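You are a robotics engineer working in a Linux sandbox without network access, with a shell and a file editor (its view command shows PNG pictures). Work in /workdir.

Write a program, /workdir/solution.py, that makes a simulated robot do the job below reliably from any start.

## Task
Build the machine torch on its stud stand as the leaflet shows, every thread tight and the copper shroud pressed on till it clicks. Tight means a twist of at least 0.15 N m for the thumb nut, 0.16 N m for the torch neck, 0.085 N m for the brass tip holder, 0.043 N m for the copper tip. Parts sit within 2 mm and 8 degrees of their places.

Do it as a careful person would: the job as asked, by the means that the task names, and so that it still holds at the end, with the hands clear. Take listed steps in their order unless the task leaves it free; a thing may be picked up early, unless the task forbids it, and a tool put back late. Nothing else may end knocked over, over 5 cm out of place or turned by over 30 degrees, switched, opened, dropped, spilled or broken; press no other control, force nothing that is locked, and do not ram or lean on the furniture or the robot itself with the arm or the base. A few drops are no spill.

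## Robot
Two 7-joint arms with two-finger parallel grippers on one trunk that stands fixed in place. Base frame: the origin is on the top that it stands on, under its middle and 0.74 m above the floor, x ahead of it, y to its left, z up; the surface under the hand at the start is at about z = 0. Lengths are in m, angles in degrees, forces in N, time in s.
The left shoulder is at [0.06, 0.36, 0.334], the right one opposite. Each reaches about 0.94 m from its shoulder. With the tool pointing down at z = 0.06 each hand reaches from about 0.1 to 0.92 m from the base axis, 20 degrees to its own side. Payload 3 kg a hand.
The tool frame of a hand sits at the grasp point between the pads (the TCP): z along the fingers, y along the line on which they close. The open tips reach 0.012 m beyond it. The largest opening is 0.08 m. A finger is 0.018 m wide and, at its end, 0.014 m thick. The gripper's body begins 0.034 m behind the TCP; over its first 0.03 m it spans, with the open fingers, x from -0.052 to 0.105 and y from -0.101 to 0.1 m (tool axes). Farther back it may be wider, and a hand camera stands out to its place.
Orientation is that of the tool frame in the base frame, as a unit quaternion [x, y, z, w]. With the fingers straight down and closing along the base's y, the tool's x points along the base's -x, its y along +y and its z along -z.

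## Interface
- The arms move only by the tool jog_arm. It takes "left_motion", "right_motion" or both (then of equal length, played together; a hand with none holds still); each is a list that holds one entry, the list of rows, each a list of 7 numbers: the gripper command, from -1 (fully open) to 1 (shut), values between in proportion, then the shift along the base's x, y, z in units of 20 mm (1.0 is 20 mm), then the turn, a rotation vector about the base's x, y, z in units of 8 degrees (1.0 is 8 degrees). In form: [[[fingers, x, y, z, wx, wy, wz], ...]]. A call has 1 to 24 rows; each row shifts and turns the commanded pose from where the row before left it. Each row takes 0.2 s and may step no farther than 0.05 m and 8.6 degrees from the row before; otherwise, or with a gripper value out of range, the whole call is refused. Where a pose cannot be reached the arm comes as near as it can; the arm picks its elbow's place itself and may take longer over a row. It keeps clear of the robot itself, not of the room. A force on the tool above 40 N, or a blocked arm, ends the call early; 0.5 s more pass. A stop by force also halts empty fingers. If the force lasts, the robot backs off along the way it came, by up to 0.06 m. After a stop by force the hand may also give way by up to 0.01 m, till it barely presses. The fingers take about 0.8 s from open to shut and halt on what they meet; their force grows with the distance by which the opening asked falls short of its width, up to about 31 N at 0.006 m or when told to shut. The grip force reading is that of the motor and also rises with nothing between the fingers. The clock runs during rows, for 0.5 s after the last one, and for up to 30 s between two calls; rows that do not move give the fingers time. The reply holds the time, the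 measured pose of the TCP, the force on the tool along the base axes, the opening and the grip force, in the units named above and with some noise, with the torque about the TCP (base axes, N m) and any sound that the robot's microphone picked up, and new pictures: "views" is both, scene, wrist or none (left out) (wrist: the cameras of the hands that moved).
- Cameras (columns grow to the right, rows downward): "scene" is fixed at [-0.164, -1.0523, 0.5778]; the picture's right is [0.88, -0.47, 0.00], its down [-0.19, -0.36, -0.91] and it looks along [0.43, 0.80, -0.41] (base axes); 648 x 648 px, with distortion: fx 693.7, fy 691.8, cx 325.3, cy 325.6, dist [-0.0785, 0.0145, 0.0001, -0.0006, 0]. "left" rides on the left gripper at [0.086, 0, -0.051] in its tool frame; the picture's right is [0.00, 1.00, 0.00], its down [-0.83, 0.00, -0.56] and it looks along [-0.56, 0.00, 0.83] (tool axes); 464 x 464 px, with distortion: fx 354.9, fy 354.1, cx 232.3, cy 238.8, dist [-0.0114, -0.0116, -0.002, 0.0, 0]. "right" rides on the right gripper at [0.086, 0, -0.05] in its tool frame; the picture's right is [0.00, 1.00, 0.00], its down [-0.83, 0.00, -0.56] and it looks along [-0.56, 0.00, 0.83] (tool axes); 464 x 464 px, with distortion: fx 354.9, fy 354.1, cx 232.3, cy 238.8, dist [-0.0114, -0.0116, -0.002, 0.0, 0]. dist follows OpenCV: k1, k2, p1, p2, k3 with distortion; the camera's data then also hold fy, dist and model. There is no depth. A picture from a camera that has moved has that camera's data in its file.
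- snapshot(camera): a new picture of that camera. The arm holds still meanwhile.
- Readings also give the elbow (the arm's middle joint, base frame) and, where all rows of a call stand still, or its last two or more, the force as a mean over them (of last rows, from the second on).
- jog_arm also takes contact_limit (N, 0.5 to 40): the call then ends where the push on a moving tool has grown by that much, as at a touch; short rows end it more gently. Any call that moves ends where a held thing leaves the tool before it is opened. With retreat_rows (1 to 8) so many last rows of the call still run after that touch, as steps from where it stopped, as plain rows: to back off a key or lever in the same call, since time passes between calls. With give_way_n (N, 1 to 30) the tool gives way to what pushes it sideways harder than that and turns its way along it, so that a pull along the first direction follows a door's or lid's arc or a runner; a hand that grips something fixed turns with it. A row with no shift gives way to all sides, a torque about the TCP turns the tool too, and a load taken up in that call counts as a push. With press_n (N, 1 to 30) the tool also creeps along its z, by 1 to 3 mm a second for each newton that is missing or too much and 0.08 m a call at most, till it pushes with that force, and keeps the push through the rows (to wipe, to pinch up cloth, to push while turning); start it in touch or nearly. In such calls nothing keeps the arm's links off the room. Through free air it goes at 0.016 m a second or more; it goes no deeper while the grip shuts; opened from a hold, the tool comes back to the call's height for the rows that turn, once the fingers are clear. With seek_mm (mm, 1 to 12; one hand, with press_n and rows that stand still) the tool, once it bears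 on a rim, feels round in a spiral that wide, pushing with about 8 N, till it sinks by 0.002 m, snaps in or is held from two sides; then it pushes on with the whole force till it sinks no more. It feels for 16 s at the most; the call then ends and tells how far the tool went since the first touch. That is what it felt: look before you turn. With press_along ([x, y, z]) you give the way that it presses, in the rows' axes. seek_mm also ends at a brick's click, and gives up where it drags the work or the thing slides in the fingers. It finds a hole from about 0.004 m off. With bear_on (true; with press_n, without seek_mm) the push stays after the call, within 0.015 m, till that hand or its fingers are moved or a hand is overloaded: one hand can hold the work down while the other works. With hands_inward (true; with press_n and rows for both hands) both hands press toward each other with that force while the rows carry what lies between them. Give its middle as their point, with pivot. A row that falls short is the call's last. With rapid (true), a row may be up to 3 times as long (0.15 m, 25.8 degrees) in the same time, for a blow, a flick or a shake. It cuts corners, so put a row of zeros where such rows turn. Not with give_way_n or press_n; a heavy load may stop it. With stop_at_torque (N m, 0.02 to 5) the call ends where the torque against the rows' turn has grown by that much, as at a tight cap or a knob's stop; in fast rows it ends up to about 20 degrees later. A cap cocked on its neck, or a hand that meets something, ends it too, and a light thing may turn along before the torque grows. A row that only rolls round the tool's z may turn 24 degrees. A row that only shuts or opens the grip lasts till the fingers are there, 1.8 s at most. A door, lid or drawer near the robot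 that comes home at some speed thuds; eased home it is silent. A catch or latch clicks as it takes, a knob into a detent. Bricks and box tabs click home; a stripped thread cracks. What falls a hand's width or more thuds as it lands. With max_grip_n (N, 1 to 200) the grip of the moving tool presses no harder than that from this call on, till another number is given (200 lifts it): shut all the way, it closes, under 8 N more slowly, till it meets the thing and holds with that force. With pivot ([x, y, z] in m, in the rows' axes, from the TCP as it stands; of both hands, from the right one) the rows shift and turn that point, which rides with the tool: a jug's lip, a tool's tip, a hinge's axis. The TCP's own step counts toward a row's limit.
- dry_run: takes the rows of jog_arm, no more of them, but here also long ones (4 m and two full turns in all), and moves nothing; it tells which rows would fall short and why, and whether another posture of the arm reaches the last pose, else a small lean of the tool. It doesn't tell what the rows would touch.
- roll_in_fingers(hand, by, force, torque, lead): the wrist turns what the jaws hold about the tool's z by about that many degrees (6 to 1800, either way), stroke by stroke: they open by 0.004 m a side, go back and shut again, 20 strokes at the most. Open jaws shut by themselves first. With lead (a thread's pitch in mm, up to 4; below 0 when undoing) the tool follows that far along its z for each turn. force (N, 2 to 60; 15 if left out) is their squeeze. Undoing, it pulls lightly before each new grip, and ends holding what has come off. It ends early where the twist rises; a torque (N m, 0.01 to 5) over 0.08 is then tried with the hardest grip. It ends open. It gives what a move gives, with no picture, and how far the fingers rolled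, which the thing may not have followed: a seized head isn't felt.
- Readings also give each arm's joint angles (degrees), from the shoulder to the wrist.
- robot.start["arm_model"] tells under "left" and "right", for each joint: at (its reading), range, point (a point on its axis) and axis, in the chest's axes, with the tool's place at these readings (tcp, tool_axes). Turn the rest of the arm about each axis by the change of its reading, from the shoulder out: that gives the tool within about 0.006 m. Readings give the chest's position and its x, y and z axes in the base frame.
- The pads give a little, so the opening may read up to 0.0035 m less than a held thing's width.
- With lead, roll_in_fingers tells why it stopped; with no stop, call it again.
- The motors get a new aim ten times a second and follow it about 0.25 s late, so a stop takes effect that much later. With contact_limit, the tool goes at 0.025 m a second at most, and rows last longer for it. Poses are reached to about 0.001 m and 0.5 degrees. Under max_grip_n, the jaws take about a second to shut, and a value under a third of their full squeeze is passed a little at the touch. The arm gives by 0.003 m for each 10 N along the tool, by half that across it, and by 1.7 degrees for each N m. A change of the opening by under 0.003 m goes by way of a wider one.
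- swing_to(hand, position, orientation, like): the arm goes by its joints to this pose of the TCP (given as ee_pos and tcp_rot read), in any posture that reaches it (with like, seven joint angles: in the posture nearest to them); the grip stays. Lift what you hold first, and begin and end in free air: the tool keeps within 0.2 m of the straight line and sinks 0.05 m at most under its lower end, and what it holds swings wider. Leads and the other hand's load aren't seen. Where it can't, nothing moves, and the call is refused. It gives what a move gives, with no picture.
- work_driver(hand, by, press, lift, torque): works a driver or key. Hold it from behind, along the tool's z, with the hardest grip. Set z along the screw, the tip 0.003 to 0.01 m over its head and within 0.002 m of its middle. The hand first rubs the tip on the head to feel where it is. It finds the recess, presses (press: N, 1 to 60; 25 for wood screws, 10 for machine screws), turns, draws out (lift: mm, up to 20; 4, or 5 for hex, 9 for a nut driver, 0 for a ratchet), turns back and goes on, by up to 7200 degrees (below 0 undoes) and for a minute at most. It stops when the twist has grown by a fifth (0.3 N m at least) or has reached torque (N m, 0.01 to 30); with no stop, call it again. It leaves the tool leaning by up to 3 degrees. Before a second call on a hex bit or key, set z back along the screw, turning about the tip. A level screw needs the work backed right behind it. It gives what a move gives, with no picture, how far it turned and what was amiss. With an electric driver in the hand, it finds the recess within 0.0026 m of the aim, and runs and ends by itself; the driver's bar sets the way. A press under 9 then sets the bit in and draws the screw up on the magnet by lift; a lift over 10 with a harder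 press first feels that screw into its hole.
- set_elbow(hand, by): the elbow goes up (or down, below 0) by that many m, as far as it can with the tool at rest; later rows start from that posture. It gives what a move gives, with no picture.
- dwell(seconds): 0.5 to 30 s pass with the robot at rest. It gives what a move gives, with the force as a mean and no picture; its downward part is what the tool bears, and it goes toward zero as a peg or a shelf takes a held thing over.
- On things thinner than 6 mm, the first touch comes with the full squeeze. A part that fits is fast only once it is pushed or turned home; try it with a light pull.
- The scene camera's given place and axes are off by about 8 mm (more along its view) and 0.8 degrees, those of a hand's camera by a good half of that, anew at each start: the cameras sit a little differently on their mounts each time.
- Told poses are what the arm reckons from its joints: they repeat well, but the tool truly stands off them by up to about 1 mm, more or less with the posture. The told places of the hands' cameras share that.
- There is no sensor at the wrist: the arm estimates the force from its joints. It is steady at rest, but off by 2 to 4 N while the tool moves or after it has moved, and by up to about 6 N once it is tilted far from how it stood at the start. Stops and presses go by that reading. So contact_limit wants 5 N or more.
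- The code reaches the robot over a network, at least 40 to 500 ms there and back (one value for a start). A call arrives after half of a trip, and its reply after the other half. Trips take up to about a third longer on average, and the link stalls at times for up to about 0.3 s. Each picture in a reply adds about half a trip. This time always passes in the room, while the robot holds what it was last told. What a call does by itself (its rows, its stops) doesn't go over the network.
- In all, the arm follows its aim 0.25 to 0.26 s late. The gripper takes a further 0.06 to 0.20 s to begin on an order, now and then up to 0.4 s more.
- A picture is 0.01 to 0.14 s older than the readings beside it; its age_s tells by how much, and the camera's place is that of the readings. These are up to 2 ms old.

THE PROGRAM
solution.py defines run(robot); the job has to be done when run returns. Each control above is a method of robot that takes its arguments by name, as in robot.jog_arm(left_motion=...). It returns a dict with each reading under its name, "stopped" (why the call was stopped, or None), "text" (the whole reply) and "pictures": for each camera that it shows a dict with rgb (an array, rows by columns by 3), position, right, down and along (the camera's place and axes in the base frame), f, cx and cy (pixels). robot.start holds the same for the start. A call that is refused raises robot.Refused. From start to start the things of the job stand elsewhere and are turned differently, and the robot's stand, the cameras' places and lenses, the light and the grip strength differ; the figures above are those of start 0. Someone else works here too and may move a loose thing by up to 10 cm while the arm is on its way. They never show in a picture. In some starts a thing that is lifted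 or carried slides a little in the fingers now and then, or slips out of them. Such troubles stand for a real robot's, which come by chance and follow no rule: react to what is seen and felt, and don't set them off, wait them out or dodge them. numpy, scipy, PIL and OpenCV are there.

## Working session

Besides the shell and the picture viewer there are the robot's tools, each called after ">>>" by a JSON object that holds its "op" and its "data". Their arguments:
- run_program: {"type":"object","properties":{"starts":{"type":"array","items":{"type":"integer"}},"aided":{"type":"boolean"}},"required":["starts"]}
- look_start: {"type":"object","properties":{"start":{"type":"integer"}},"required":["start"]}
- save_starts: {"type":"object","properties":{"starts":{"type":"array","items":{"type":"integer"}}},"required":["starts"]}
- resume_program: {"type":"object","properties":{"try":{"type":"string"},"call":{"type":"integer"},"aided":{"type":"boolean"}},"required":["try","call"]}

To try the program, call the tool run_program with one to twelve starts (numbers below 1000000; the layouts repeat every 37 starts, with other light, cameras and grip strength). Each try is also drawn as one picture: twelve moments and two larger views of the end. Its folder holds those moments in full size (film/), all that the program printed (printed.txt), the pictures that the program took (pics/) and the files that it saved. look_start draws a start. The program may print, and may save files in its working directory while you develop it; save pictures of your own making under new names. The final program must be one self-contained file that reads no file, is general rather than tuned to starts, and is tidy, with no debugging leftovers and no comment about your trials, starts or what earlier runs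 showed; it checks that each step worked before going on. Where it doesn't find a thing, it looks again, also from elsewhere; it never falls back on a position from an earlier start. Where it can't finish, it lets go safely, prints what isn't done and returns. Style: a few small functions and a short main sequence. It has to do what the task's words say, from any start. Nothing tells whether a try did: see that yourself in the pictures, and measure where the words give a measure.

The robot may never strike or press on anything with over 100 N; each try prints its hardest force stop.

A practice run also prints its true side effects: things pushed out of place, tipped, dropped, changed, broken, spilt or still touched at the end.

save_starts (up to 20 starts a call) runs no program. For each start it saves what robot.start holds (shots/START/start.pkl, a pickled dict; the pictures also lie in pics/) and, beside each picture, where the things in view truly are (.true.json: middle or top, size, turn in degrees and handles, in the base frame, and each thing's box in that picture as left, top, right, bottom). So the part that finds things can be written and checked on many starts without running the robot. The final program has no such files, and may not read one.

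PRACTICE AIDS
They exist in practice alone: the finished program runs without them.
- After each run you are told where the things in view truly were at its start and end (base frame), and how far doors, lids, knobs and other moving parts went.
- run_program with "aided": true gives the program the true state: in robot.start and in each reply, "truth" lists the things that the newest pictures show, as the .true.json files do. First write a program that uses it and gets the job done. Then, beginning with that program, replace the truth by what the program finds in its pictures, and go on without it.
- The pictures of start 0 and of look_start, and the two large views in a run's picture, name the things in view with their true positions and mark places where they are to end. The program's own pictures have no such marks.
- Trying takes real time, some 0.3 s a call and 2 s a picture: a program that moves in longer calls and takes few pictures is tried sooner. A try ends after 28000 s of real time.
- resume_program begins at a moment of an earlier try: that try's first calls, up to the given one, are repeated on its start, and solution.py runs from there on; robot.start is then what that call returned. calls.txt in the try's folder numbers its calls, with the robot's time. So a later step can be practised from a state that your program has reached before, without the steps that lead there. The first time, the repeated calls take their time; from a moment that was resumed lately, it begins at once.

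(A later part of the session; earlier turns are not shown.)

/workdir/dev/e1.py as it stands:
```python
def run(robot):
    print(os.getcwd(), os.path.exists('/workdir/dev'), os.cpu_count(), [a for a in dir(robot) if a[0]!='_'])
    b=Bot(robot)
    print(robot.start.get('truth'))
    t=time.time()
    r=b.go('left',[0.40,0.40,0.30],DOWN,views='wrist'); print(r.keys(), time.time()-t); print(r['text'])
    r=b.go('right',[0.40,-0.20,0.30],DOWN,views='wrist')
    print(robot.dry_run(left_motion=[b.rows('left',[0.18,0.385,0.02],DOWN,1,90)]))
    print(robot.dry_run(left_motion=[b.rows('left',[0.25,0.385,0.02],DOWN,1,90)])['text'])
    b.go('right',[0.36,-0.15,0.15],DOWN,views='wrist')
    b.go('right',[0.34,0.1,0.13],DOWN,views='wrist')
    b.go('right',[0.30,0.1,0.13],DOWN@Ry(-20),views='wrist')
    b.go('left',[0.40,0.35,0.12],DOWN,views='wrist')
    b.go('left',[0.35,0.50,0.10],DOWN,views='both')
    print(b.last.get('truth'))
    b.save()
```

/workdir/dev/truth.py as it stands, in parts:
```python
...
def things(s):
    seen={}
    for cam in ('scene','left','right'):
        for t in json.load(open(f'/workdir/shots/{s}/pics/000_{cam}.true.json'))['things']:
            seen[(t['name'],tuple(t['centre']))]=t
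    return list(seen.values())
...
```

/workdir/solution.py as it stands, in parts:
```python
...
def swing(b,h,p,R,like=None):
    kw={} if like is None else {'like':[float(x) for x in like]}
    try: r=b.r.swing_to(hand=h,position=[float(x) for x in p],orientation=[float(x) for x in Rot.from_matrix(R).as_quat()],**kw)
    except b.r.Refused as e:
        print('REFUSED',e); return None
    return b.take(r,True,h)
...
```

```bash
cd /workdir; df -h . | tail -1; mkdir -p src; cat > src/a_geom.py <<'E'
"""Builds the machine torch on its stud stand, by the leaflet's twelve steps."""
import math
from dataclasses import dataclass, field, replace

import cv2
import numpy as np
from scipy.optimize import least_squares
from scipy.spatial.transform import Rotation

UP = np.array([0.0, 0.0, 1.0])
MM = 0.001


class Failed(Exception):
    """A step could not be carried out."""


# ------------------------------------------------------------------ geometry

def unit(v):
    v = np.asarray(v, float)
    return v / np.maximum(np.linalg.norm(v, axis=-1, keepdims=True), 1e-12)


def turn(axis, degrees):
    return Rotation.from_rotvec(unit(axis) * degrees, degrees=True).as_matrix()


def turn_of(R):
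    """The rotation vector of R, in degrees."""
    return Rotation.from_matrix(R).as_rotvec(degrees=True)


def angle(a, b):
    return math.degrees(math.acos(np.clip(unit(a) @ unit(b), -1, 1)))


def shortest_turn(a, b):
    axis = np.cross(a, b)
    if np.linalg.norm(axis) < 1e-9:
        axis = np.cross(a, [0.3, 0.5, 0.8])
    return turn(axis, angle(a, b))


def heading(degrees):
    return np.array([math.cos(math.radians(degrees)), math.sin(math.radians(degrees)), 0.0])


def pose(p=(0, 0, 0), R=np.eye(3)):
    T = np.eye(4)
    T[:3, :3], T[:3, 3] = R, p
    return T


def frame(p, z, x):
    """The pose at p with the given z axis and its x axis as near to x as can be."""
    z = unit(z)
    y = unit(np.cross(z, x))
    return pose(p, np.column_stack([np.cross(y, z), y, z]))


def inv(T):
    return np.linalg.inv(T)


def apply(T, points):
    return np.asarray(points) @ T[:3, :3].T + T[:3, 3]


def shifted(T, by):
    return pose(T[:3, 3] + by, T[:3, :3])


def nudged(T, step):
    """T shifted by step[:3] and turned about its own origin by step[3:] (radians)."""
    return pose(T[:3, 3] + step[:3], cv2.Rodrigues(np.asarray(step[3:], float))[0] @ T[:3, :3])


def apart(A, B):
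    """Distance and angle between two poses."""
    return np.linalg.norm(A[:3, 3] - B[:3, 3]), np.linalg.norm(turn_of(A[:3, :3] @ B[:3, :3].T))
E
cat > src/d_arm.py <<'E'

# ------------------------------------------------------------------ arms

def balls(xs, ys, zs, r):
    return [(x * MM, y * MM, z * MM, r * MM) for x in xs for y in ys for z in zs]


HAND_BALLS = np.array(
    balls((-9, 9), range(-88, 89, 16), (-46,), 13) + balls((0,), range(-80, 81, 20), (-62, -82), 23)
    + balls((-41,), (-12, 0, 12), (-44, -56), 13) + balls((92,), (0,), (-56,), 24) + balls((55,), (0,), (-74,), 14)
    + balls((0,), (0,), (-130, -165, -200, -240), 47) + balls((0,), (60,), (-123,), 30))
FINGER_BALLS = np.array(
    balls((-6, 0, 6), (3, 7, 11), (9,), 3) + balls((-5, 5), (4, 10), (3, -4), 4.3)
    + balls((-4, 4), (12,), (-13,), 6.5) + balls((-4, 4), (16,), (-21,), 6.5) + balls((-4, 4), (20,), (-29,), 6.5))
POST_BALLS = np.array(balls((0,), (0,), (20, 60), 50) + balls((50,), (0,), (80,), 35)
                      + balls((-10,), (0,), range(100, 900, 40), 32))
LINK_RADII = np.array([80, 88, 64, 64, 62, 62, 62, 60, 60, 60, 60, 60, 58, 58, 58, 40, 40, 40, 53, 56]) * MM
TRUNK_LINKS, WRIST_LINKS = 10, 15   # balls before the first never meet the table; the hand may meet them


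def gripper_balls(gap):
    finger = FINGER_BALLS + [0, gap / 2, 0, 0]
    return np.vstack([finger, finger * [1, -1, 1, 1], HAND_BALLS])


def ball_gap(a, ra, b, rb):
    """The least gap between two sets of balls, for each posture of a batch."""
    square = (a * a).sum(-1)[..., :, None] + (b * b).sum(-1)[..., None, :] - 2 * a @ np.swapaxes(b, -1, -2)
    return (np.sqrt(np.maximum(square, 0)) - ra[:, None] - rb).min(axis=(-1, -2))


class Chain:
    """The kinematics of one arm, for batches of postures (joint angles in degrees)."""

    def __init__(self, model, chest):
        self.zero = np.array(model["at"])
        self.low, self.high = np.array(model["range"]).T
        self.points = apply(chest, model["point"])
        self.axes = unit(np.array(model["axis"]) @ chest[:3, :3].T)
        x, _, z = np.array(model["tool_axes"])
        self.tool = chest @ frame(model["tcp"], z, x)

    def forward(self, Q):
        """Tool poses, joint points and joint axes."""
        turns = np.radians(np.atleast_2d(Q) - self.zero)[:, :, None, None]
        T = np.tile(np.eye(4), (len(turns), 1, 1))
        points, axes = [], []
        for i, (point, axis) in enumerate(zip(self.points, self.axes)):
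            points.append(T[:, :3, :3] @ point + T[:, :3, 3])
            axes.append(T[:, :3, :3] @ axis)
            K = np.zeros((4, 4))
            K[:3, :3], K[:3, 3] = np.cross(np.eye(3), axis), np.cross(point, axis)
            T = T @ (np.eye(4) + np.sin(turns[:, i]) * K + (1 - np.cos(turns[:, i])) * (K @ K))
        return T @ self.tool, np.stack(points, 1), np.stack(axes, 1)

    def solve(self, goals, Q, rounds=4, free=False):
        """Postures near Q that reach the goals, and which of them do. If free, the last joint may wrap round."""
        Q = np.array(Q, float)
        for i in range(rounds + 1):
            T, points, axes = self.forward(Q)
            twist = Rotation.from_matrix(goals[:, :3, :3] @ np.swapaxes(T[:, :3, :3], 1, 2)).as_rotvec()
            error = np.hstack([goals[:, :3, 3] - T[:, :3, 3], 0.3 * twist])
            if i == rounds:
                break
            J = np.concatenate([np.cross(axes, T[:, None, :3, 3] - points), 0.3 * axes], axis=2)
            if free:
                J[:, 2] *= 0.3
            step = np.degrees(J @ np.linalg.solve(np.swapaxes(J, 1, 2) @ J + 1e-4 * np.eye(6), error[..., None]))[..., 0]
            Q += step * np.minimum(1, 35 / np.maximum(np.abs(step).max(1, keepdims=True), 1e-9))
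            Q[:, :6] = np.clip(Q[:, :6], self.low[:6] + 2, self.high[:6] - 2)
        if free:
            middle = (self.low[6] + self.high[6]) / 2
            Q[:, 6] = (Q[:, 6] - middle + 180) % 360 - 180 + middle
        return Q, (np.linalg.norm(error, axis=1) < 0.4 * MM) & (self.slack(Q) > 1.5)

    def slack(self, Q):
        return np.minimum(Q - self.low, self.high - Q).min(-1)

    def postures(self, goals, bends=(0, -35, 35, -75, 75)):
        """Postures for each goal with several places of the elbow: (index of the goal, posture)."""
        index = np.repeat(np.arange(len(goals)), len(bends))
        bend = np.tile(bends, len(goals))
        wrist = goals[index, :3, 3] - 0.2 * goals[index, :3, 2] - self.points[1]
        bearing = np.degrees(np.arctan2(wrist[:, 1], wrist[:, 0])) * self.axes[0, 2]
        Q = np.tile([0.0, 15, 0, 120, 0, 50, 0], (len(index), 1))
        Q[:, 0], Q[:, 2] = bearing - 0.7 * bend, bend
        T = self.forward(Q)[0]
        x = np.einsum("nij,ni->nj", T[:, :3, :3], goals[index, :3, 0])
        Q[:, 6] += np.degrees(np.arctan2(x[:, 1], x[:, 0])) * np.sign(self.axes[6] @ self.tool[:3, 2])
        Q, good = self.solve(goals[index], Q, rounds=18, free=True)
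        return index[good], Q[good]

    def links(self, Q):
        """Tool poses and the middles of the balls that stand for the links, from the foot to the wrist."""
        T, P, A = self.forward(Q)
        shoulder, upper, elbow, wrist = P[:, 1], P[:, 2], P[:, 3], P[:, 5]
        fore = wrist + ((elbow - wrist) * A[:, 4]).sum(1, keepdims=True) * A[:, 4]
        foot = shoulder * [1, 1, 0]
        middles = [foot + [0, 0, 0.05], foot + [-0.08, 0, 0.05], foot + 0.14 * UP, foot + 0.21 * UP]
        middles += [shoulder + s * A[:, 1] for s in (-0.07, 0, 0.07)]
        middles += [shoulder + t * (upper - shoulder) for t in (0.35, 0.55, 0.75)]
        middles += [elbow + s * A[:, 3] for s in (-0.055, 0.055)]
        middles += [fore + t * (wrist - fore) for t in (0.15, 0.3, 0.43)]
        middles += [fore + t * (wrist - fore) + 0.075 * A[:, 5] for t in (0.55, 0.7, 0.85)]
        middles += [wrist + s * A[:, 5] for s in (0.08, 0.02)]
        return T, np.stack(middles, 1)
E
cat > /tmp/k.py <<'E'
import pickle,time
exec(open('src/a_geom.py').read()+open('src/d_arm.py').read())
np.set_printoptions(precision=3,suppress=True,linewidth=200)
st=pickle.load(open('shots/1/start.pkl','rb'))
for h,sg in (('left',1),('right',-1)):
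    C=Chain(st['arm_model'][h],pose(st['chest position'],np.array(st['chest axes']).T))
    print(C.forward(st[h+'_joint angles'])[0][0][:3,3],st[h+'_ee_pos'])
    for r in (0.12,0.16,0.2,0.24,0.28,0.32,0.5,0.7,0.75,0.8,0.85,0.9):
        o=[]
        for tilt in (-45,-30,-15,0,15,30,45):
            G=np.array([frame([0.06+r,sg*.36,0.012],turn([0,1,0],tilt)@-UP,heading(y)) for y in range(0,360,30)])
            t=time.time(); i,Q=C.postures(G); t=time.time()-t
            o.append(f'{len(set(i))}/{len(i)}')
        print(r,o,round(t,3))
    break
E
python3 /tmp/k.py
```

```text
/dev/vda        252G  1.6G   80G   2% /
[0.457 0.493 0.373] [0.4568, 0.4922, 0.3731]
0.12 ['0/0', '0/0', '0/0', '0/0', '0/0', '0/0', '12/33'] 0.016
0.16 ['0/0', '0/0', '0/0', '0/0', '0/0', '12/21', '12/55'] 0.017
0.2 ['0/0', '0/0', '0/0', '0/0', '0/0', '12/48', '12/33'] 0.016
0.24 ['0/0', '0/0', '0/0', '0/0', '12/54', '12/33', '12/33'] 0.016
0.28 ['0/0', '0/0', '0/0', '12/31', '12/54', '12/33', '12/45'] 0.017
0.32 ['0/0', '0/0', '0/0', '12/20', '12/54', '12/38', '12/56'] 0.02
0.5 ['0/0', '0/0', '12/42', '12/30', '12/52', '12/55', '12/56'] 0.016
0.7 ['12/29', '12/22', '12/32', '12/54', '12/54', '0/0', '0/0'] 0.016
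0.75 ['12/42', '12/22', '12/52', '12/54', '0/0', '0/0', '0/0'] 0.016
0.8 ['12/31', '12/22', '12/54', '0/0', '0/0', '0/0', '0/0'] 0.016
0.85 ['12/33', '12/55', '0/0', '0/0', '0/0', '0/0', '0/0'] 0.016
0.9 ['0/0', '0/0', '0/0', '0/0', '0/0', '0/0', '0/0'] 0.015
```

```bash
cd /workdir; python3 - <<'E'
s=open('src/d_arm.py').read()
s=s.replace("""            if free:
                J[:, 2] *= 0.3
            step = np.degrees(J @ np.linalg.solve(np.swapaxes(J, 1, 2) @ J + 1e-4 * np.eye(6), error[..., None]))[..., 0]
""","""            eased = J * np.array([1, 1, 0.05 if free else 1, 1, 1, 1, 1])[:, None]
            square = np.swapaxes(J, 1, 2) @ eased + 1e-4 * np.eye(6)
            step = np.degrees(eased @ np.linalg.solve(square, error[..., None]))[..., 0]
""")
open('src/d_arm.py','w').write(s)
E
python3 /tmp/k.py
```

```text
[0.457 0.493 0.373] [0.4568, 0.4922, 0.3731]
0.12 ['0/0', '0/0', '0/0', '0/0', '0/0', '0/0', '12/54'] 0.016
0.16 ['0/0', '0/0', '0/0', '0/0', '0/0', '12/22', '12/54'] 0.015
0.2 ['0/0', '0/0', '0/0', '0/0', '12/42', '12/55', '12/54'] 0.019
0.24 ['0/0', '0/0', '0/0', '12/22', '12/53', '12/54', '12/54'] 0.018
0.28 ['0/0', '0/0', '0/0', '12/53', '12/52', '12/55', '12/55'] 0.016
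0.32 ['0/0', '0/0', '0/0', '12/52', '12/53', '12/55', '12/54'] 0.016
0.5 ['0/0', '12/22', '12/54', '12/54', '12/54', '12/54', '12/54'] 0.019
0.7 ['12/51', '12/54', '12/53', '12/52', '12/54', '0/0', '0/0'] 0.018
0.75 ['12/55', '12/55', '12/54', '12/54', '0/0', '0/0', '0/0'] 0.016
0.8 ['12/54', '12/55', '12/54', '0/0', '0/0', '0/0', '0/0'] 0.016
0.85 ['12/55', '12/53', '0/0', '0/0', '0/0', '0/0', '0/0'] 0.016
0.9 ['0/0', '0/0', '0/0', '0/0', '0/0', '0/0', '0/0'] 0.015
```

```bash
cd /workdir; cat > src/b_shapes.py <<'E'

# ------------------------------------------------------------------ shapes

@dataclass(frozen=True)
class Solid:
    """A prism or cone along z with a rounded rectangle for its outline; a cylinder where a = b = 0."""
    colour: str
    z0: float
    z1: float
    r0: float
    r1: float
    a: float
    b: float
    x: float
    y: float

    def distance(self, P):
        across = np.hypot(np.maximum(np.abs(P[..., 0] - self.x) - self.a, 0),
                          np.maximum(np.abs(P[..., 1] - self.y) - self.b, 0))
        t = np.clip((P[..., 2] - self.z0) / (self.z1 - self.z0), 0, 1)
        side = across - self.r0 - t * (self.r1 - self.r0)
        end = np.maximum(self.z0 - P[..., 2], P[..., 2] - self.z1)
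        return np.hypot(np.maximum(side, 0), np.maximum(end, 0)) + np.minimum(np.maximum(side, end), 0)


def rod(colour, z0, z1, d0, d1=None, x=0, y=0):
    return Solid(colour, *(v * MM for v in (z0, z1, d0 / 2, (d1 or d0) / 2, 0, 0, x, y)))


def slab(colour, z0, z1, length, width, r, x=0, y=0):
    return Solid(colour, *(v * MM for v in (z0, z1, r, r, length / 2 - r, width / 2 - r, x, y)))


@dataclass
class Shape:
    solids: list
    marks: list = field(default_factory=list)

    def __post_init__(self):
        self.height = max(s.z1 for s in self.solids)
        self.radius = max(math.hypot(abs(s.x) + s.a, abs(s.y) + s.b) + max(s.r0, s.r1) for s in self.solids)

    def distance(self, P):
        return np.min([s.distance(P) for s in self.solids], axis=0)


@dataclass(eq=False)
class Thing:
    kind: str
    T: np.ndarray

    @property
    def shape(self):
        return SHAPES[self.kind]

    @property
    def axis(self):
        return self.T[:3, 2]

    @property
    def middle(self):
        return self.at(self.shape.height / 2)

    def at(self, z, x=0.0, y=0.0):
        return apply(self.T, [x, y, z])

    def distance(self, P, within=0.05):
        """How far the points are from it, up to the given bound."""
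        result = np.full(P.shape[:-1], within)
        near = ((P - self.middle) ** 2).sum(-1) < (math.hypot(self.shape.radius, self.shape.height / 2) + within) ** 2
        if near.any():
            result[near] = np.minimum(within, self.shape.distance(apply(inv(self.T), P[near])))
        return result


SHAPES = {}
E
cat >> src/d_arm.py <<'E'


class Arm:
    """One arm: its readings, what it holds, how near it comes to things, and its moves."""

    def __init__(self, cell, side):
        self.cell, self.side = cell, side
        start = cell.readings
        self.chain = Chain(start["arm_model"][side], pose(start["chest position"], np.array(start["chest axes"]).T))
        self.foot = self.chain.points[1] * [1, 1, 0]
        self.opening = self.gap
        self.load = None        # the held thing, with its pose in the tool frame
        self.mount = np.eye(4)  # the camera's true pose in the frame of its told one

    def reading(self, name):
        return np.array(self.cell.readings[f"{self.side}_{name}"])

    @property
    def q(self):
        return self.reading("joint angles")

    @property
    def T(self):
        return pose(self.reading("ee_pos"), Rotation.from_quat(self.reading("tcp_rot")).as_matrix())

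    @property
    def gap(self):
        return float(self.reading("finger_gap"))

    @property
    def other(self):
        return next(arm for arm in self.cell.arms if arm is not self)

    def body(self, Q, gap):
        """Middles and radii of the balls of the links and the gripper."""
        T, links = self.chain.links(Q)
        hand = gripper_balls(gap)
        middles = hand[:, :3] @ np.swapaxes(T[:, :3, :3], 1, 2) + T[:, None, :3, 3]
        return np.concatenate([links, middles], axis=1), np.r_[LINK_RADII, hand[:, 3]]

    def robot_gap(self, Q, other_q=None):
        """The gap to the robot's own body, for each posture."""
        P, r = self.body(Q, self.opening)
        big = r > 0.012
        big[len(LINK_RADII):len(LINK_RADII) + 2 * len(FINGER_BALLS):6] = True
        P, r = P[:, big], r[big]
        theirs, their_r = self.other.body(self.other.q if other_q is None else other_q, self.other.opening)
        fixed, fixed_r = np.vstack([theirs[0, big], POST_BALLS[:, :3]]), np.r_[their_r[big], POST_BALLS[:, 3]]
        own = ball_gap(P[:, :TRUNK_LINKS - 1], r[:TRUNK_LINKS - 1], P[:, WRIST_LINKS + 1:], r[WRIST_LINKS + 1:])
        return np.minimum(own, ball_gap(P[:, 7:], r[7:], fixed, fixed_r))

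    def room_gap(self, Q, gap=None, skip=()):
        """The gap of the arm and its load to the table and the things on it, for each posture."""
        P, r = self.body(Q, self.opening if gap is None else gap)
        P, r = P[:, TRUNK_LINKS:], r[TRUNK_LINKS:]
        if self.load is not None and self.load not in skip:
            T = self.chain.forward(Q)[0] @ self.load.T
            skin = self.load.shape.skin
            P = np.concatenate([P, skin @ np.swapaxes(T[:, :3, :3], 1, 2) + T[:, None, :3, 3]], axis=1)
            r = np.r_[r, np.zeros(len(skin))]
        return (self.cell.distance(P, skip, 0.1) - r).min(1)

    # -- moves

    def rows(self, goal, speed=1.0):
        T = self.T
        shift, twist = goal[:3, 3] - T[:3, 3], turn_of(goal[:3, :3] @ T[:3, :3].T)
        n = max(1, math.ceil(max(np.linalg.norm(shift) / 0.03, np.linalg.norm(twist) / 8) / speed))
        return [[1 - self.opening / 0.04, *(shift / n / 0.02).tolist(), *(twist / n / 8).tolist()]] * n

    def jog(self, rows, **options):
        for i in range(0, len(rows), 24):
            reply = self.cell.call("jog_arm", **{self.side + "_motion": [rows[i:i + 24]]}, **options)
            if reply["stopped"]:
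                break
        return reply

    def slide(self, goal, speed=1.0, **options):
        """Goes straight to the goal."""
        return self.jog(self.rows(goal, speed), **options)

    def set_fingers(self, opening, **options):
        self.opening = float(np.clip(opening, 0, 0.08))
        return self.jog([[1 - self.opening / 0.04, 0, 0, 0, 0, 0, 0]], **options)

    def follow(self, Q, goals, steps=5):
        """The postures in which the arm gets from Q straight to the goals, and which of them it reaches."""
        T = self.chain.forward(Q)[0]
        twist = Rotation.from_matrix(goals[:, :3, :3] @ np.swapaxes(T[:, :3, :3], 1, 2)).as_rotvec()
        good, trail = np.ones(len(T), bool), []
        for t in np.linspace(0, 1, steps + 1)[1:]:
            between = T + t * (goals - T)
            between[:, :3, :3] = Rotation.from_rotvec(t * twist).as_matrix() @ T[:, :3, :3]
            Q, reached = self.chain.solve(between, np.atleast_2d(Q), rounds=3)
            good &= reached
            trail.append(Q)
        return np.stack(trail, 1), good

    def margin(self, Q):
        """By how much the postures keep clearer than a free move needs."""
        return np.minimum(self.room_gap(Q) - 0.02, self.robot_gap(Q) - 0.02)

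    def leg_is_clear(self, a, b):
        Q = np.linspace(a, b, 3 + int(np.abs(b - a).max() / 2.5))
        T = self.chain.forward(Q)[0]
        z, margin = T[:, 2, 3], self.margin(Q)
        from_end = [np.linalg.norm(T[:, :3, 3] - T[i, :3, 3], axis=1) for i in (0, -1)]
        need = np.minimum(0, np.minimum(margin[0] + 0.2 * from_end[0], margin[-1] + 0.2 * from_end[1]) - 0.002)
        return (margin >= need).all() and z.min() > min(z[0], z[-1]) - 0.04

    def stations(self, q):
        """Postures above q, by way of which the arm may leave or reach it."""
        T = self.chain.forward(q)[0][0]
        toward = unit((self.foot + [0.35, 0, 0] - T[:3, 3]) * [1, 1, 0])
        goals = np.array([shifted(T, h * (UP + k * toward)) for h in (0.04, 0.08, 0.14, 0.22, 0.32) for k in (0, 0.6)])
        trail, good = self.follow(np.tile(q, (len(goals), 1)), goals)
        return [s for s in trail[good, -1] if self.margin(s)[0] > 0 and self.leg_is_clear(q, s)]

    def route(self, goal):
        """Postures that lead to the goal by clear legs, or None."""
        q = self.q
        if self.leg_is_clear(q, goal):
            return [goal]
        starts, ends = [q] + self.stations(q), [goal] + self.stations(goal)
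        pairs = sorted(((i, j) for i in range(len(starts)) for j in range(len(ends))), key=lambda ij: max(ij) + sum(ij))
        for i, j in pairs[1:40]:
            if self.leg_is_clear(starts[i], ends[j]):
                return [starts[i]] * (i > 0) + [ends[j]] * (j > 0) + [goal]
        middle = (starts[-1] + ends[-1]) / 2 + [0, -15, 0, -15, 0, 15, 0]
        vias = middle + np.random.default_rng(0).normal(0, 25, (80, 7))
        for via in vias[(self.chain.slack(vias) > 5) & (self.margin(vias) > 0)]:
            if self.leg_is_clear(starts[-1], via) and self.leg_is_clear(via, ends[-1]):
                return starts[1:][-1:] + [via] + ends[1:][-1:] + [goal]
        return None

    def travel(self, goal):
        """Swings to the posture by a clear way. Tells whether it got there."""
        route = self.route(goal)
        if route is None:
            return False
        for end in route:
            q = self.q
            legs = math.ceil(np.abs((end - q) / [50, 50, 50, 50, 70, 70, 150]).max())
            for stop in np.linspace(q, end, legs + 1)[1:]:
                T = self.chain.forward(stop)[0][0]
                try:
                    reply = self.cell.call("swing_to", hand=self.side, position=T[:3, 3].tolist(), like=stop.tolist(),
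                                           orientation=Rotation.from_matrix(T[:3, :3]).as_quat().tolist())
                except self.cell.robot.Refused:
                    return False
                if reply["stopped"]:
                    return False
        return True

    def effort(self, Q):
        """What speaks against each posture: a long way, a joint near its end, the elbow far to one side."""
        way = np.abs((Q - self.q) * [1, 1, 1, 1, 0.6, 0.6, 0.35]).max(1)
        return way / 100 + np.maximum(0, 12 - self.chain.slack(Q)) / 12 + np.abs(Q[:, 2]) / 80

    def go_to_any(self, goals, costs=None):
        """Travels to the easiest of the goals that is clear. Gives its index, or None."""
        goals = np.array(goals)
        index, Q = self.chain.postures(goals)
        trail, near = self.follow(np.tile(self.q, (len(goals), 1)), goals)
        index, Q = np.r_[index, np.flatnonzero(near)], np.vstack([Q, trail[near, -1]])
        if not len(Q):
            return None
        cost = self.effort(Q) + (0 if costs is None else np.asarray(costs)[index])
        cost[self.margin(Q) < -0.005] = np.inf
        for k in np.argsort(cost)[:5]:
            if np.isfinite(cost[k]) and self.travel(Q[k]):
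                return index[k]
        return None

    def park_posture(self):
        return np.array([-75, -35, 0, 130, 0, 80, -45.0])

    def park(self):
        if np.abs(self.q - self.park_posture()).max() > 10 and not self.travel(self.park_posture()):
            raise Failed(f"the {self.side} arm finds no way to its resting place")


class Cell:
    """The robot and what is known of the things around it."""

    def __init__(self, robot):
        self.robot, self.readings = robot, dict(robot.start)
        self.things = []
        self.arms = [Arm(self, "left"), Arm(self, "right")]

    def call(self, name, **arguments):
        reply = getattr(self.robot, name)(**arguments)
        self.readings.update(reply)
        return reply

    def distance(self, P, skip=(), within=0.05):
        """How far the points are from the table, the wall behind it and the things."""
        gaps = [thing.distance(P, within) for thing in self.things if thing not in skip]
        return np.min(gaps + [P[..., 2], 0.74 - P[..., 0]], axis=0)
E
cat > dev/harness.py <<'E'

# ---- development harness
import pickle as _pk, time as _tm, os as _os, sys as _sys, traceback as _tb
np.set_printoptions(precision=4,suppress=True,linewidth=220)
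class Logged:
    def __init__(s,robot):
        s._r=robot; s.Refused=robot.Refused; s.start=robot.start; s.n=0; s.t0=_tm.time(); s.f=open('calls.pkl','wb'); s.txt=open('log.txt','w',buffering=1)
        _pk.dump(('start',{},dict(robot.start)),s.f)
    def note(s,*a): print(*a,file=s.txt)
    def __getattr__(s,name):
        fn=getattr(s._r,name)
        def call(**kw):
            s.n+=1
            short={k:(f'{len(v[0])}x{np.round(v[0][0],3).tolist()}' if k.endswith('motion') else np.round(v,3).tolist() if isinstance(v,(list,float)) else v) for k,v in kw.items() if k!='orientation'}
            try: r=fn(**kw)
            except s.Refused as e:
                s.note(f'#{s.n} {name} {short} REFUSED {e}'); _pk.dump((name,kw,str(e)),s.f); s.f.flush(); raise
            _pk.dump((name,kw,dict(r)),s.f); s.f.flush()
            h=kw.get('hand') or ('left' if 'left_motion' in kw else 'right' if 'right_motion' in kw else None)
            o=''
            if h and name!='dry_run' or name=='dwell':
                for h in ([h] if h else ['left','right']):
                    o+=f" p={r.get(h+'_ee_pos')} F={r.get(h+'_wrist_force')} M={r.get(h+'_moment')} g={r.get(h+'_finger_gap')} {r.get(h+'_grasp_force')}N"
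            extra={k:v for k,v in r.items() if k not in('text','pictures','truth','time_s','stopped','arm_model') and not k.startswith(('left_','right_','chest','left joints','right joints'))}
            s.note(f"#{s.n} t={r.get('time_s')} rt={_tm.time()-s.t0:.0f} {name} {short}{o} {('STOP '+str(r['stopped'])) if r['stopped'] else ''} {extra or ''}")
            return r
        return call
E
cat > dev/e3.py <<'E'
CAM=pose([0.0861,0,-0.0501],np.array([[0,1,0],[-0.8267,0,-0.5626],[-0.5626,0,0.8267]]).T)
def view_pose(target,d,dist,down):
    d=unit(d); C=frame(np.array(target)-d*dist,d,np.cross(down,d)); return C@inv(CAM)
def from_truth(cell,truth):
    cell.things=[]
    for i,t in enumerate(truth):
        c=np.array(t['centre']); s=np.array(t['size'])*1000; k=t['name']+str(i)
        if t['name']=='leaflet':
            SHAPES[k]=Shape([slab('w',-150,0,430,300,2)])
            u=heading(t['yaw']); v=np.cross(UP,u)
            d=v*math.cos(1.1)+UP*math.sin(1.1)
            cell.things.append(Thing(k,frame(c*[1,1,0]-v*0.0965+d*0.148,np.cross(u,d),u))); continue
        top=t['foot_top_z'][1]*1000
        SHAPES[k]=Shape([slab('w',0,top,s[0],s[1],4)] if s[0]>60 else [rod('w',0,top,max(s) if t['tilt']>20 else s[0])])
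        cell.things.append(Thing(k,pose(c*[1,1,0],turn(UP,t['yaw']))))
    ins=[t for t in truth if t['name']=='insulating plate'][0]
    SHAPES['st']=Shape([slab('w',0,95,130,200,10)]); cell.things.append(Thing('st',pose([0.29,ins['centre'][1]-0.21,0])))
def run(robot):
    robot=Logged(robot); cell=Cell(robot); truth=robot.start['truth']; from_truth(cell,truth)
    st=cell.things[-1].T[:3,3]
    for arm in cell.arms: arm.park()
    lf=[t for t in truth if t['name']=='leaflet'][0]['centre']
    for arm in cell.arms:
        tg=np.array([lf[0]-0.07,lf[1],0.08])
        for az,el,roll in ((0,55,0),(0,60,60),(0,60,-60),(30,50,120),(-30,50,-120),(0,70,180),(40,45,0),(-40,45,0)):
            d=heading(az)*math.cos(math.radians(el))-UP*math.sin(math.radians(el))
            if arm.go_to_any([view_pose(tg,d,dist,turn(d,roll)@heading(az)) for dist in (0.3,0.36)],[0,2]) is not None:
                robot.note('CAL',arm.side,arm.q); cell.call('snapshot',camera=arm.side)
        for g in (0.0,0.03,0.06,0.08):
            arm.set_fingers(g); robot.note('FING'); cell.call('snapshot',camera=arm.side)
        T=arm.T
        for k in range(3): arm.slide(shifted(arm.T,[0,0,0]))
        for k in range(3): arm.slide(shifted(arm.T,[0.0003,0,0]))
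        for k in range(3): arm.slide(T)
        arm.park()
    L=[(t['name'],np.array(t['centre']),0.14 if t['size'][0]<0.05 else 0.19) for t in truth if t['name'] not in('leaflet',) and 'board' not in t['name']]+[('stand',st+0.03*UP,0.22)]
    for arm,sg in zip(cell.arms,(1,-1)):
        for name,c,dist in L:
            if (c[1]>0)!=(sg>0): continue
            if name=='torch neck': dist=0.17
            for az0,el in ((0,45),(120,40),(240,60),(0,80)):
                G=[];C=[]
                for da in (0,30,-30,60,-60):
                    for de in (0,10,20):
                        for dd in (0,0.02,0.05):
                            d=heading(az0+da)*math.cos(math.radians(el+de))-UP*math.sin(math.radians(el+de))
                            G.append(view_pose(c,d,dist+dd,heading(az0+da))); C.append(abs(da)/30+de/5+dd*60)
                if arm.go_to_any(G,C) is not None:
                    robot.note('PART',name,c,arm.q); cell.call('snapshot',camera=arm.side)
                else: robot.note('NOVIEW',name)
        arm.park()
E
cat src/a_geom.py src/b_shapes.py src/d_arm.py dev/harness.py dev/e3.py > solution.py
```

```text
(no output)
```

>>> {"op": "run_program", "data": {"starts": [33,3], "aided": true}}

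```text
start 33: the program ran to its end; ended at 427 s after 263 calls; force stops 0; side effects: none; picture: runs/006_start33/film.png
truly, at the start (base frame, m): insulating plate middle [0.26, 0.215, 0.023], turned -90.0 degrees; spring housing middle [0.184, 0.065, 0.008], turned -157.0 degrees; die spring middle [0.208, 0.389, 0.012], turned -138.0 degrees; die spring middle [0.403, 0.357, 0.024], turned 123.0 degrees; die spring middle [0.355, 0.083, 0.006], turned -89.0 degrees; die spring middle [0.352, 0.055, 0.012], turned 129.0 degrees; neck plate middle [0.428, 0.084, 0.019], turned -111.0 degrees; insulator ring middle [0.394, -0.281, 0.017], turned 133.0 degrees; gas diffuser middle [0.365, -0.102, 0.022], turned -90.0 degrees; thumb nut middle [0.21, -0.304, 0.011], turned 111.0 degrees; thumb nut middle [0.174, -0.203, 0.008], turned 82.0 degrees; torch neck middle [0.337, -0.287, 0.055], turned 17.0 degrees; brass tip holder middle [0.318, -0.23, 0.024], turned -24.0 degrees; copper tip middle [0.211, -0.25, 0.015], turned 89.0 degrees; copper shroud middle [0.247, -0.094, 0.025], turned -164.0 degrees; leaflet middle [0.63, 0.088, 0.133], turned -87.0 degrees
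truly, at the end (base frame, m): insulating plate middle [0.26, 0.215, 0.023], turned -90.0 degrees; spring housing middle [0.184, 0.065, 0.008], turned -157.0 degrees; die spring middle [0.209, 0.444, 0.012], turned -141.0 degrees; die spring middle [0.403, 0.357, 0.024], turned 123.0 degrees; die spring middle [0.355, 0.083, 0.006], turned -89.0 degrees; die spring middle [0.352, 0.055, 0.012], turned 129.0 degrees; neck plate middle [0.428, 0.084, 0.019], turned -111.0 degrees; insulator ring middle [0.394, -0.281, 0.017], turned 133.0 degrees; gas diffuser middle [0.365, -0.102, 0.022], turned -90.0 degrees; thumb nut middle [0.21, -0.304, 0.011], turned 111.0 degrees; thumb nut middle [0.174, -0.203, 0.008], turned 82.0 degrees; torch neck middle [0.337, -0.287, 0.055], turned 17.0 degrees; brass tip holder middle [0.318, -0.23, 0.024], turned -24.0 degrees; copper tip middle [0.211, -0.25, 0.015], turned 89.0 degrees; copper shroud middle [0.247, -0.094, 0.025], turned -164.0 degrees

start 3: the program ran to its end; ended at 451 s after 287 calls; force stops 0; side effects: none; picture: runs/006_start3/film.png
truly, at the start (base frame, m): insulating plate middle [0.26, 0.215, 0.023], turned -90.0 degrees; spring housing middle [0.368, 0.061, 0.012], turned 66.0 degrees; die spring middle [0.453, 0.046, 0.012], turned 142.0 degrees; die spring middle [0.489, 0.275, 0.012], turned -103.0 degrees; die spring middle [0.37, 0.295, 0.024], turned 87.0 degrees; die spring middle [0.205, 0.243, 0.012], turned 80.0 degrees; neck plate middle [0.423, 0.354, 0.031], turned -99.0 degrees; insulator ring middle [0.466, -0.014, 0.005], turned 42.0 degrees; gas diffuser middle [0.313, -0.137, 0.022], turned -76.0 degrees; thumb nut middle [0.244, 0.107, 0.01],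 turned 66.0 degrees; thumb nut middle [0.379, -0.217, 0.02], turned -106.0 degrees; torch neck middle [0.183, -0.165, 0.043], turned -121.0 degrees; brass tip holder middle [0.171, -0.229, 0.012], turned 107.0 degrees; copper tip middle [0.405, -0.283, 0.027], turned -38.0 degrees; copper shroud middle [0.316, -0.091, 0.041], turned 4.0 degrees; leaflet middle [0.619, -0.053, 0.133], turned -89.0 degrees
truly, at the end (base frame, m): insulating plate middle [0.26, 0.215, 0.023], turned -90.0 degrees; spring housing middle [0.368, 0.061, 0.012], turned 66.0 degrees; die spring middle [0.453, 0.046, 0.012], turned 142.0 degrees; die spring middle [0.489, 0.275, 0.012], turned -103.0 degrees; die spring middle [0.37, 0.295, 0.024], turned 87.0 degrees; die spring middle [0.205, 0.243, 0.012], turned 80.0 degrees; neck plate middle [0.423, 0.354, 0.031], turned -99.0 degrees; insulator ring middle [0.466, -0.014, 0.005], turned 42.0 degrees; gas diffuser middle [0.313, -0.137, 0.022], turned -76.0 degrees; thumb nut middle [0.244, 0.107, 0.01], turned 66.0 degrees; thumb nut middle [0.379, -0.217, 0.02], turned -106.0 degrees; torch neck middle [0.183, -0.165, 0.043], turned -121.0 degrees; brass tip holder middle [0.171, -0.229, 0.012], turned 107.0 degrees; copper tip middle [0.405, -0.283, 0.027], turned -38.0 degrees; copper shroud middle [0.316, -0.091, 0.041], turned 4.0 degrees
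```

```bash
cd /workdir; cd runs/006_start33; grep -c . log.txt; grep -E "REFUSED|STOP|NOVIEW" log.txt | cut -c1-250; grep -E "jog_arm" log.txt | head -14 | cut -c1-220;  tail -4 log.txt | cut -c1-250; tail -1 ../006_start3/log.txt | cut -c1-50; ls -la --time-style=full-iso ../006*/log.txt;  grep -E "REFUSED|STOP|NOVIEW" ../006_start3/log.txt | cut -c1-250
```

```text
351
#100 swing_to {'hand': 'left', 'position': [0.222, 0.149, 0.16], 'like': [111.203, -55.742, -67.155, 170.688, -65.503, 70.0, -197.202]} REFUSED it found no way there; nothing moved
NOVIEW insulating plate
#104 swing_to {'hand': 'left', 'position': [0.26, 0.209, 0.132], 'like': [98.062, -46.694, -70.364, 171.057, -63.87, 64.458, -2.509]} REFUSED it found no way there; nothing moved
NOVIEW die spring
NOVIEW die spring
NOVIEW die spring
NOVIEW die spring
NOVIEW die spring
NOVIEW die spring
NOVIEW thumb nut
NOVIEW thumb nut
NOVIEW thumb nut
NOVIEW thumb nut
NOVIEW thumb nut
NOVIEW thumb nut
NOVIEW copper tip
NOVIEW copper tip
NOVIEW copper tip
#31 t=53.8 rt=55 jog_arm {'left_motion': '1x[1.0, 0.0, 0.0, 0.0, 0.0, 0.0, 0.0]'} p=[0.4693, 0.1641, 0.2588] F=[-0.7, -1.0, -0.4] M=[0.02, -0.06, 0.26] g=0.0 32.2N  
#33 t=55.3 rt=57 jog_arm {'left_motion': '1x[0.25, 0.0, 0.0, 0.0, 0.0, 0.0, 0.0]'} p=[0.4693, 0.1641, 0.2588] F=[-0.4, -1.0, -0.7] M=[0.03, -0.03, 0.26] g=0.03 0.0N  
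#35 t=56.8 rt=59 jog_arm {'left_motion': '1x[-0.5, 0.0, 0.0, 0.0, 0.0, 0.0, 0.0]'} p=[0.4693, 0.1642, 0.2587] F=[-0.8, -0.7, -0.7] M=[-0.02, -0.07, 0.27] g=0.06 0.0N  
#37 t=58.3 rt=61 jog_arm {'left_motion': '1x[-1.0, 0.0, 0.0, 0.0, 0.0, 0.0, 0.0]'} p=[0.4693, 0.1642, 0.2587] F=[-0.9, -0.7, -0.5] M=[0.0, -0.08, 0.26] g=0.08 0.0N  
#39 t=59.5 rt=62 jog_arm {'left_motion': '1x[-1.0, 0.0, 0.0, 0.0, 0.0, 0.0, 0.0]'} p=[0.4693, 0.1642, 0.2587] F=[-0.5, -0.4, -0.4] M=[-0.05, -0.03, 0.24] g=0.08 0.0N  
#40 t=60.3 rt=63 jog_arm {'left_motion': '1x[-1.0, 0.0, 0.0, 0.0, 0.0, 0.0, 0.0]'} p=[0.4693, 0.1642, 0.2587] F=[-0.5, -0.1, -0.7] M=[-0.09, -0.03, 0.22] g=0.08 0.0N  
#41 t=61.2 rt=63 jog_arm {'left_motion': '1x[-1.0, 0.0, 0.0, 0.0, 0.0, 0.0, 0.0]'} p=[0.4693, 0.1642, 0.2587] F=[0.0, -0.2, -0.2] M=[-0.1, 0.02, 0.2] g=0.08 0.1N  
#42 t=62.0 rt=64 jog_arm {'left_motion': '1x[-1.0, 0.015, 0.0, 0.0, 0.0, 0.0, 0.0]'} p=[0.4693, 0.1642, 0.2587] F=[0.3, 0.0, -0.3] M=[-0.11, 0.08, 0.2] g=0.08 0.0N  
#43 t=62.9 rt=66 jog_arm {'left_motion': '1x[-1.0, 0.015, 0.0, 0.0, 0.0, 0.0, 0.0]'} p=[0.47, 0.164, 0.2587] F=[-0.6, -0.2, -1.4] M=[-0.13, 0.08, 0.2] g=0.08 0.2N  
#44 t=63.8 rt=66 jog_arm {'left_motion': '1x[-1.0, 0.015, 0.0, 0.0, 0.0, 0.0, 0.0]'} p=[0.4699, 0.164, 0.2587] F=[-0.6, -0.4, -0.9] M=[-0.08, 0.09, 0.23] g=0.08 0.0N  
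#45 t=64.7 rt=67 jog_arm {'left_motion': '1x[-1.0, -0.03, 0.01, 0.0, 0.0, 0.0, 0.0]'} p=[0.47, 0.1639, 0.2587] F=[-0.1, -0.1, -1.1] M=[-0.11, 0.11, 0.23] g=0.08 0.1N  
#46 t=65.5 rt=68 jog_arm {'left_motion': '1x[-1.0, -0.035, 0.015, 0.0, 0.0, 0.0, 0.0]'} p=[0.4695, 0.1648, 0.2588] F=[-0.4, 0.2, -1.3] M=[-0.15, 0.05, 0.2] g=0.08 0.1N  
#47 t=66.4 rt=68 jog_arm {'left_motion': '1x[-1.0, -0.01, -0.03, -0.005, 0.0, 0.0, 0.0]'} p=[0.469, 0.1634, 0.2587] F=[0.2, -1.4, -0.3] M=[0.03, 0.16, 0.21] g=0.08 0.0N  
#77 t=114.9 rt=114 jog_arm {'right_motion': '1x[1.0, 0.0, 0.0, 0.0, 0.0, 0.0, 0.0]'} p=[0.4693, 0.1634, 0.259] F=[-0.1, 0.5, 1.2] M=[-0.05, -0.09, 0.12] g=0.0 31.3N  
#260 t=None rt=474 snapshot {'camera': 'right'}  {'taken': ''}
#261 t=422.8 rt=476 swing_to {'hand': 'right', 'position': [0.446, -0.291, 0.241], 'like': [2.933, -13.4, 2.2, 146.533, 15.533, 58.667, 2.533]} p=[0.4462, -0.2911, 0.2411] F=[-0.5, 0.6, -0.4] M=[-0.17, -0.11, 0.11] g=0.08 0.1N  
#262 t=424.9 rt=478 swing_to {'hand': 'right', 'position': [0.406, -0.575, 0.364], 'like': [-36.033, -24.2, 1.1, 138.267, 7.767, 69.333, -21.233]} p=[0.4053, -0.5751, 0.3642] F=[0.2, 0.6, 0.5] M=[-0.08, 0.04, 0.07] g=0.08 0.0N  
#263 t=426.9 rt=480 swing_to {'hand': 'right', 'position': [0.159, -0.729, 0.49], 'like': [-75.0, -35.0, 0.0, 130.0, 0.0, 80.0, -45.0]} p=[0.1588, -0.7288, 0.4903] F=[0.9, 1.4, -0.5] M=[0.02, 0.1, 0.05] g=0.08 0.1N  
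#287 t=451.3 rt=525 swing_to {'hand': 'right', 'po
-rw-r--r-- 1 agent agent 56834 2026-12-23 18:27:37.914902654 +0000 ../006_start3/log.txt
-rw-r--r-- 1 agent agent 51792 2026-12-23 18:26:48.992357937 +0000 ../006_start33/log.txt
#101 swing_to {'hand': 'left', 'position': [0.222, 0.149, 0.16], 'like': [111.235, -55.733, -67.161, 170.676, -65.495, 70.01, -197.162]} REFUSED it found no way there; nothing moved
NOVIEW insulating plate
#105 swing_to {'hand': 'left', 'position': [0.26, 0.209, 0.132], 'like': [98.036, -46.733, -70.349, 171.077, -63.875, 64.502, -2.484]} REFUSED it found no way there; nothing moved
NOVIEW die spring
#162 swing_to {'hand': 'left', 'position': [0.23, 0.201, 0.109], 'like': [102.719, -38.436, -74.39, 171.557, -55.303, 55.461, -156.059]} REFUSED it found no way there; nothing moved
#171 swing_to {'hand': 'left', 'position': [0.383, 0.354, 0.132], 'like': [55.373, -29.73, -73.913, 169.691, -73.568, 26.118, 50.414]} REFUSED it found no way there; nothing moved
#184 swing_to {'hand': 'left', 'position': [0.225, 0.118, 0.117], 'like': [112.28, -31.933, -74.958, 170.595, -63.0, 35.138, 67.473]} REFUSED it found no way there; nothing moved
NOVIEW thumb nut
NOVIEW thumb nut
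NOVIEW torch neck
NOVIEW torch neck
NOVIEW brass tip holder
NOVIEW brass tip holder
NOVIEW brass tip holder
```

```bash
cd /workdir; cat > dev/load.py <<'E'
import pickle,re,numpy as np
def calls(run):
    f=open(f'/workdir/runs/{run}/calls.pkl','rb'); L=[]
    while True:
        try: L.append(pickle.load(f))
        except (EOFError,pickle.UnpicklingError): return L
def shots(run):
    "snapshots: (call number, tag line, side, picture, readings)"
    L=calls(run); tags={}; tag=''
    for l in open(f'/workdir/runs/{run}/log.txt'):
        m=re.match(r'#(\d+) ',l)
        if m: tags[int(m.group(1))]=tag
        else: tag=l.strip()
    rd={}; out=[]
    for n,(name,kw,r) in enumerate(L):
        if isinstance(r,str): continue
        rd={**rd,**r}
        if name=='snapshot': out.append((n,tags.get(n,''),kw['camera'],r['pictures'][kw['camera']],rd))
    return out
E
cat > /tmp/v.py <<'E'
import sys; sys.path.insert(0,'/workdir/dev')
from load import *
import cv2
S=[(r,)+s for r in ('006_start33','006_start3') for s in shots(r)]
print(calls('006_start3')[-4][2].keys())
def sheet(names,out,half=48,z=3,cols=8):
    T=[]
    for r,n,tag,side,p,rd in S:
        if tag.startswith('PART') and any(k in tag for k in names):
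            m=cv2.resize(p['rgb'][239-half:239+half,232-half:232+half,::-1],None,fx=z,fy=z,interpolation=cv2.INTER_CUBIC)
            m=(255*(m/255.)**0.8).astype('uint8')
            cv2.putText(m,f'{r[9:]}:{n}',(2,12),0,0.45,(0,255,255),1); T.append(m)
    while len(T)%cols: T.append(T[0]*0)
    cv2.imwrite(out,np.vstack([np.hstack(T[i:i+cols]) for i in range(0,len(T),cols)]))
sheet(['nut','diffuser','holder','tip [','ring ['] if 0 else ['nut','diffuser','holder','copper tip','insulator ring'],'/tmp/a.png',52,2.2)
sheet(['torch neck','shroud'],'/tmp/b.png',110,1.7,5)
sheet(['plate','housing','stand'],'/tmp/c.png',150,1,6)
E
python3 /tmp/v.py
```

```text
dict_keys(['stopped', 'text', 'taken', 'truth', 'pictures'])
```

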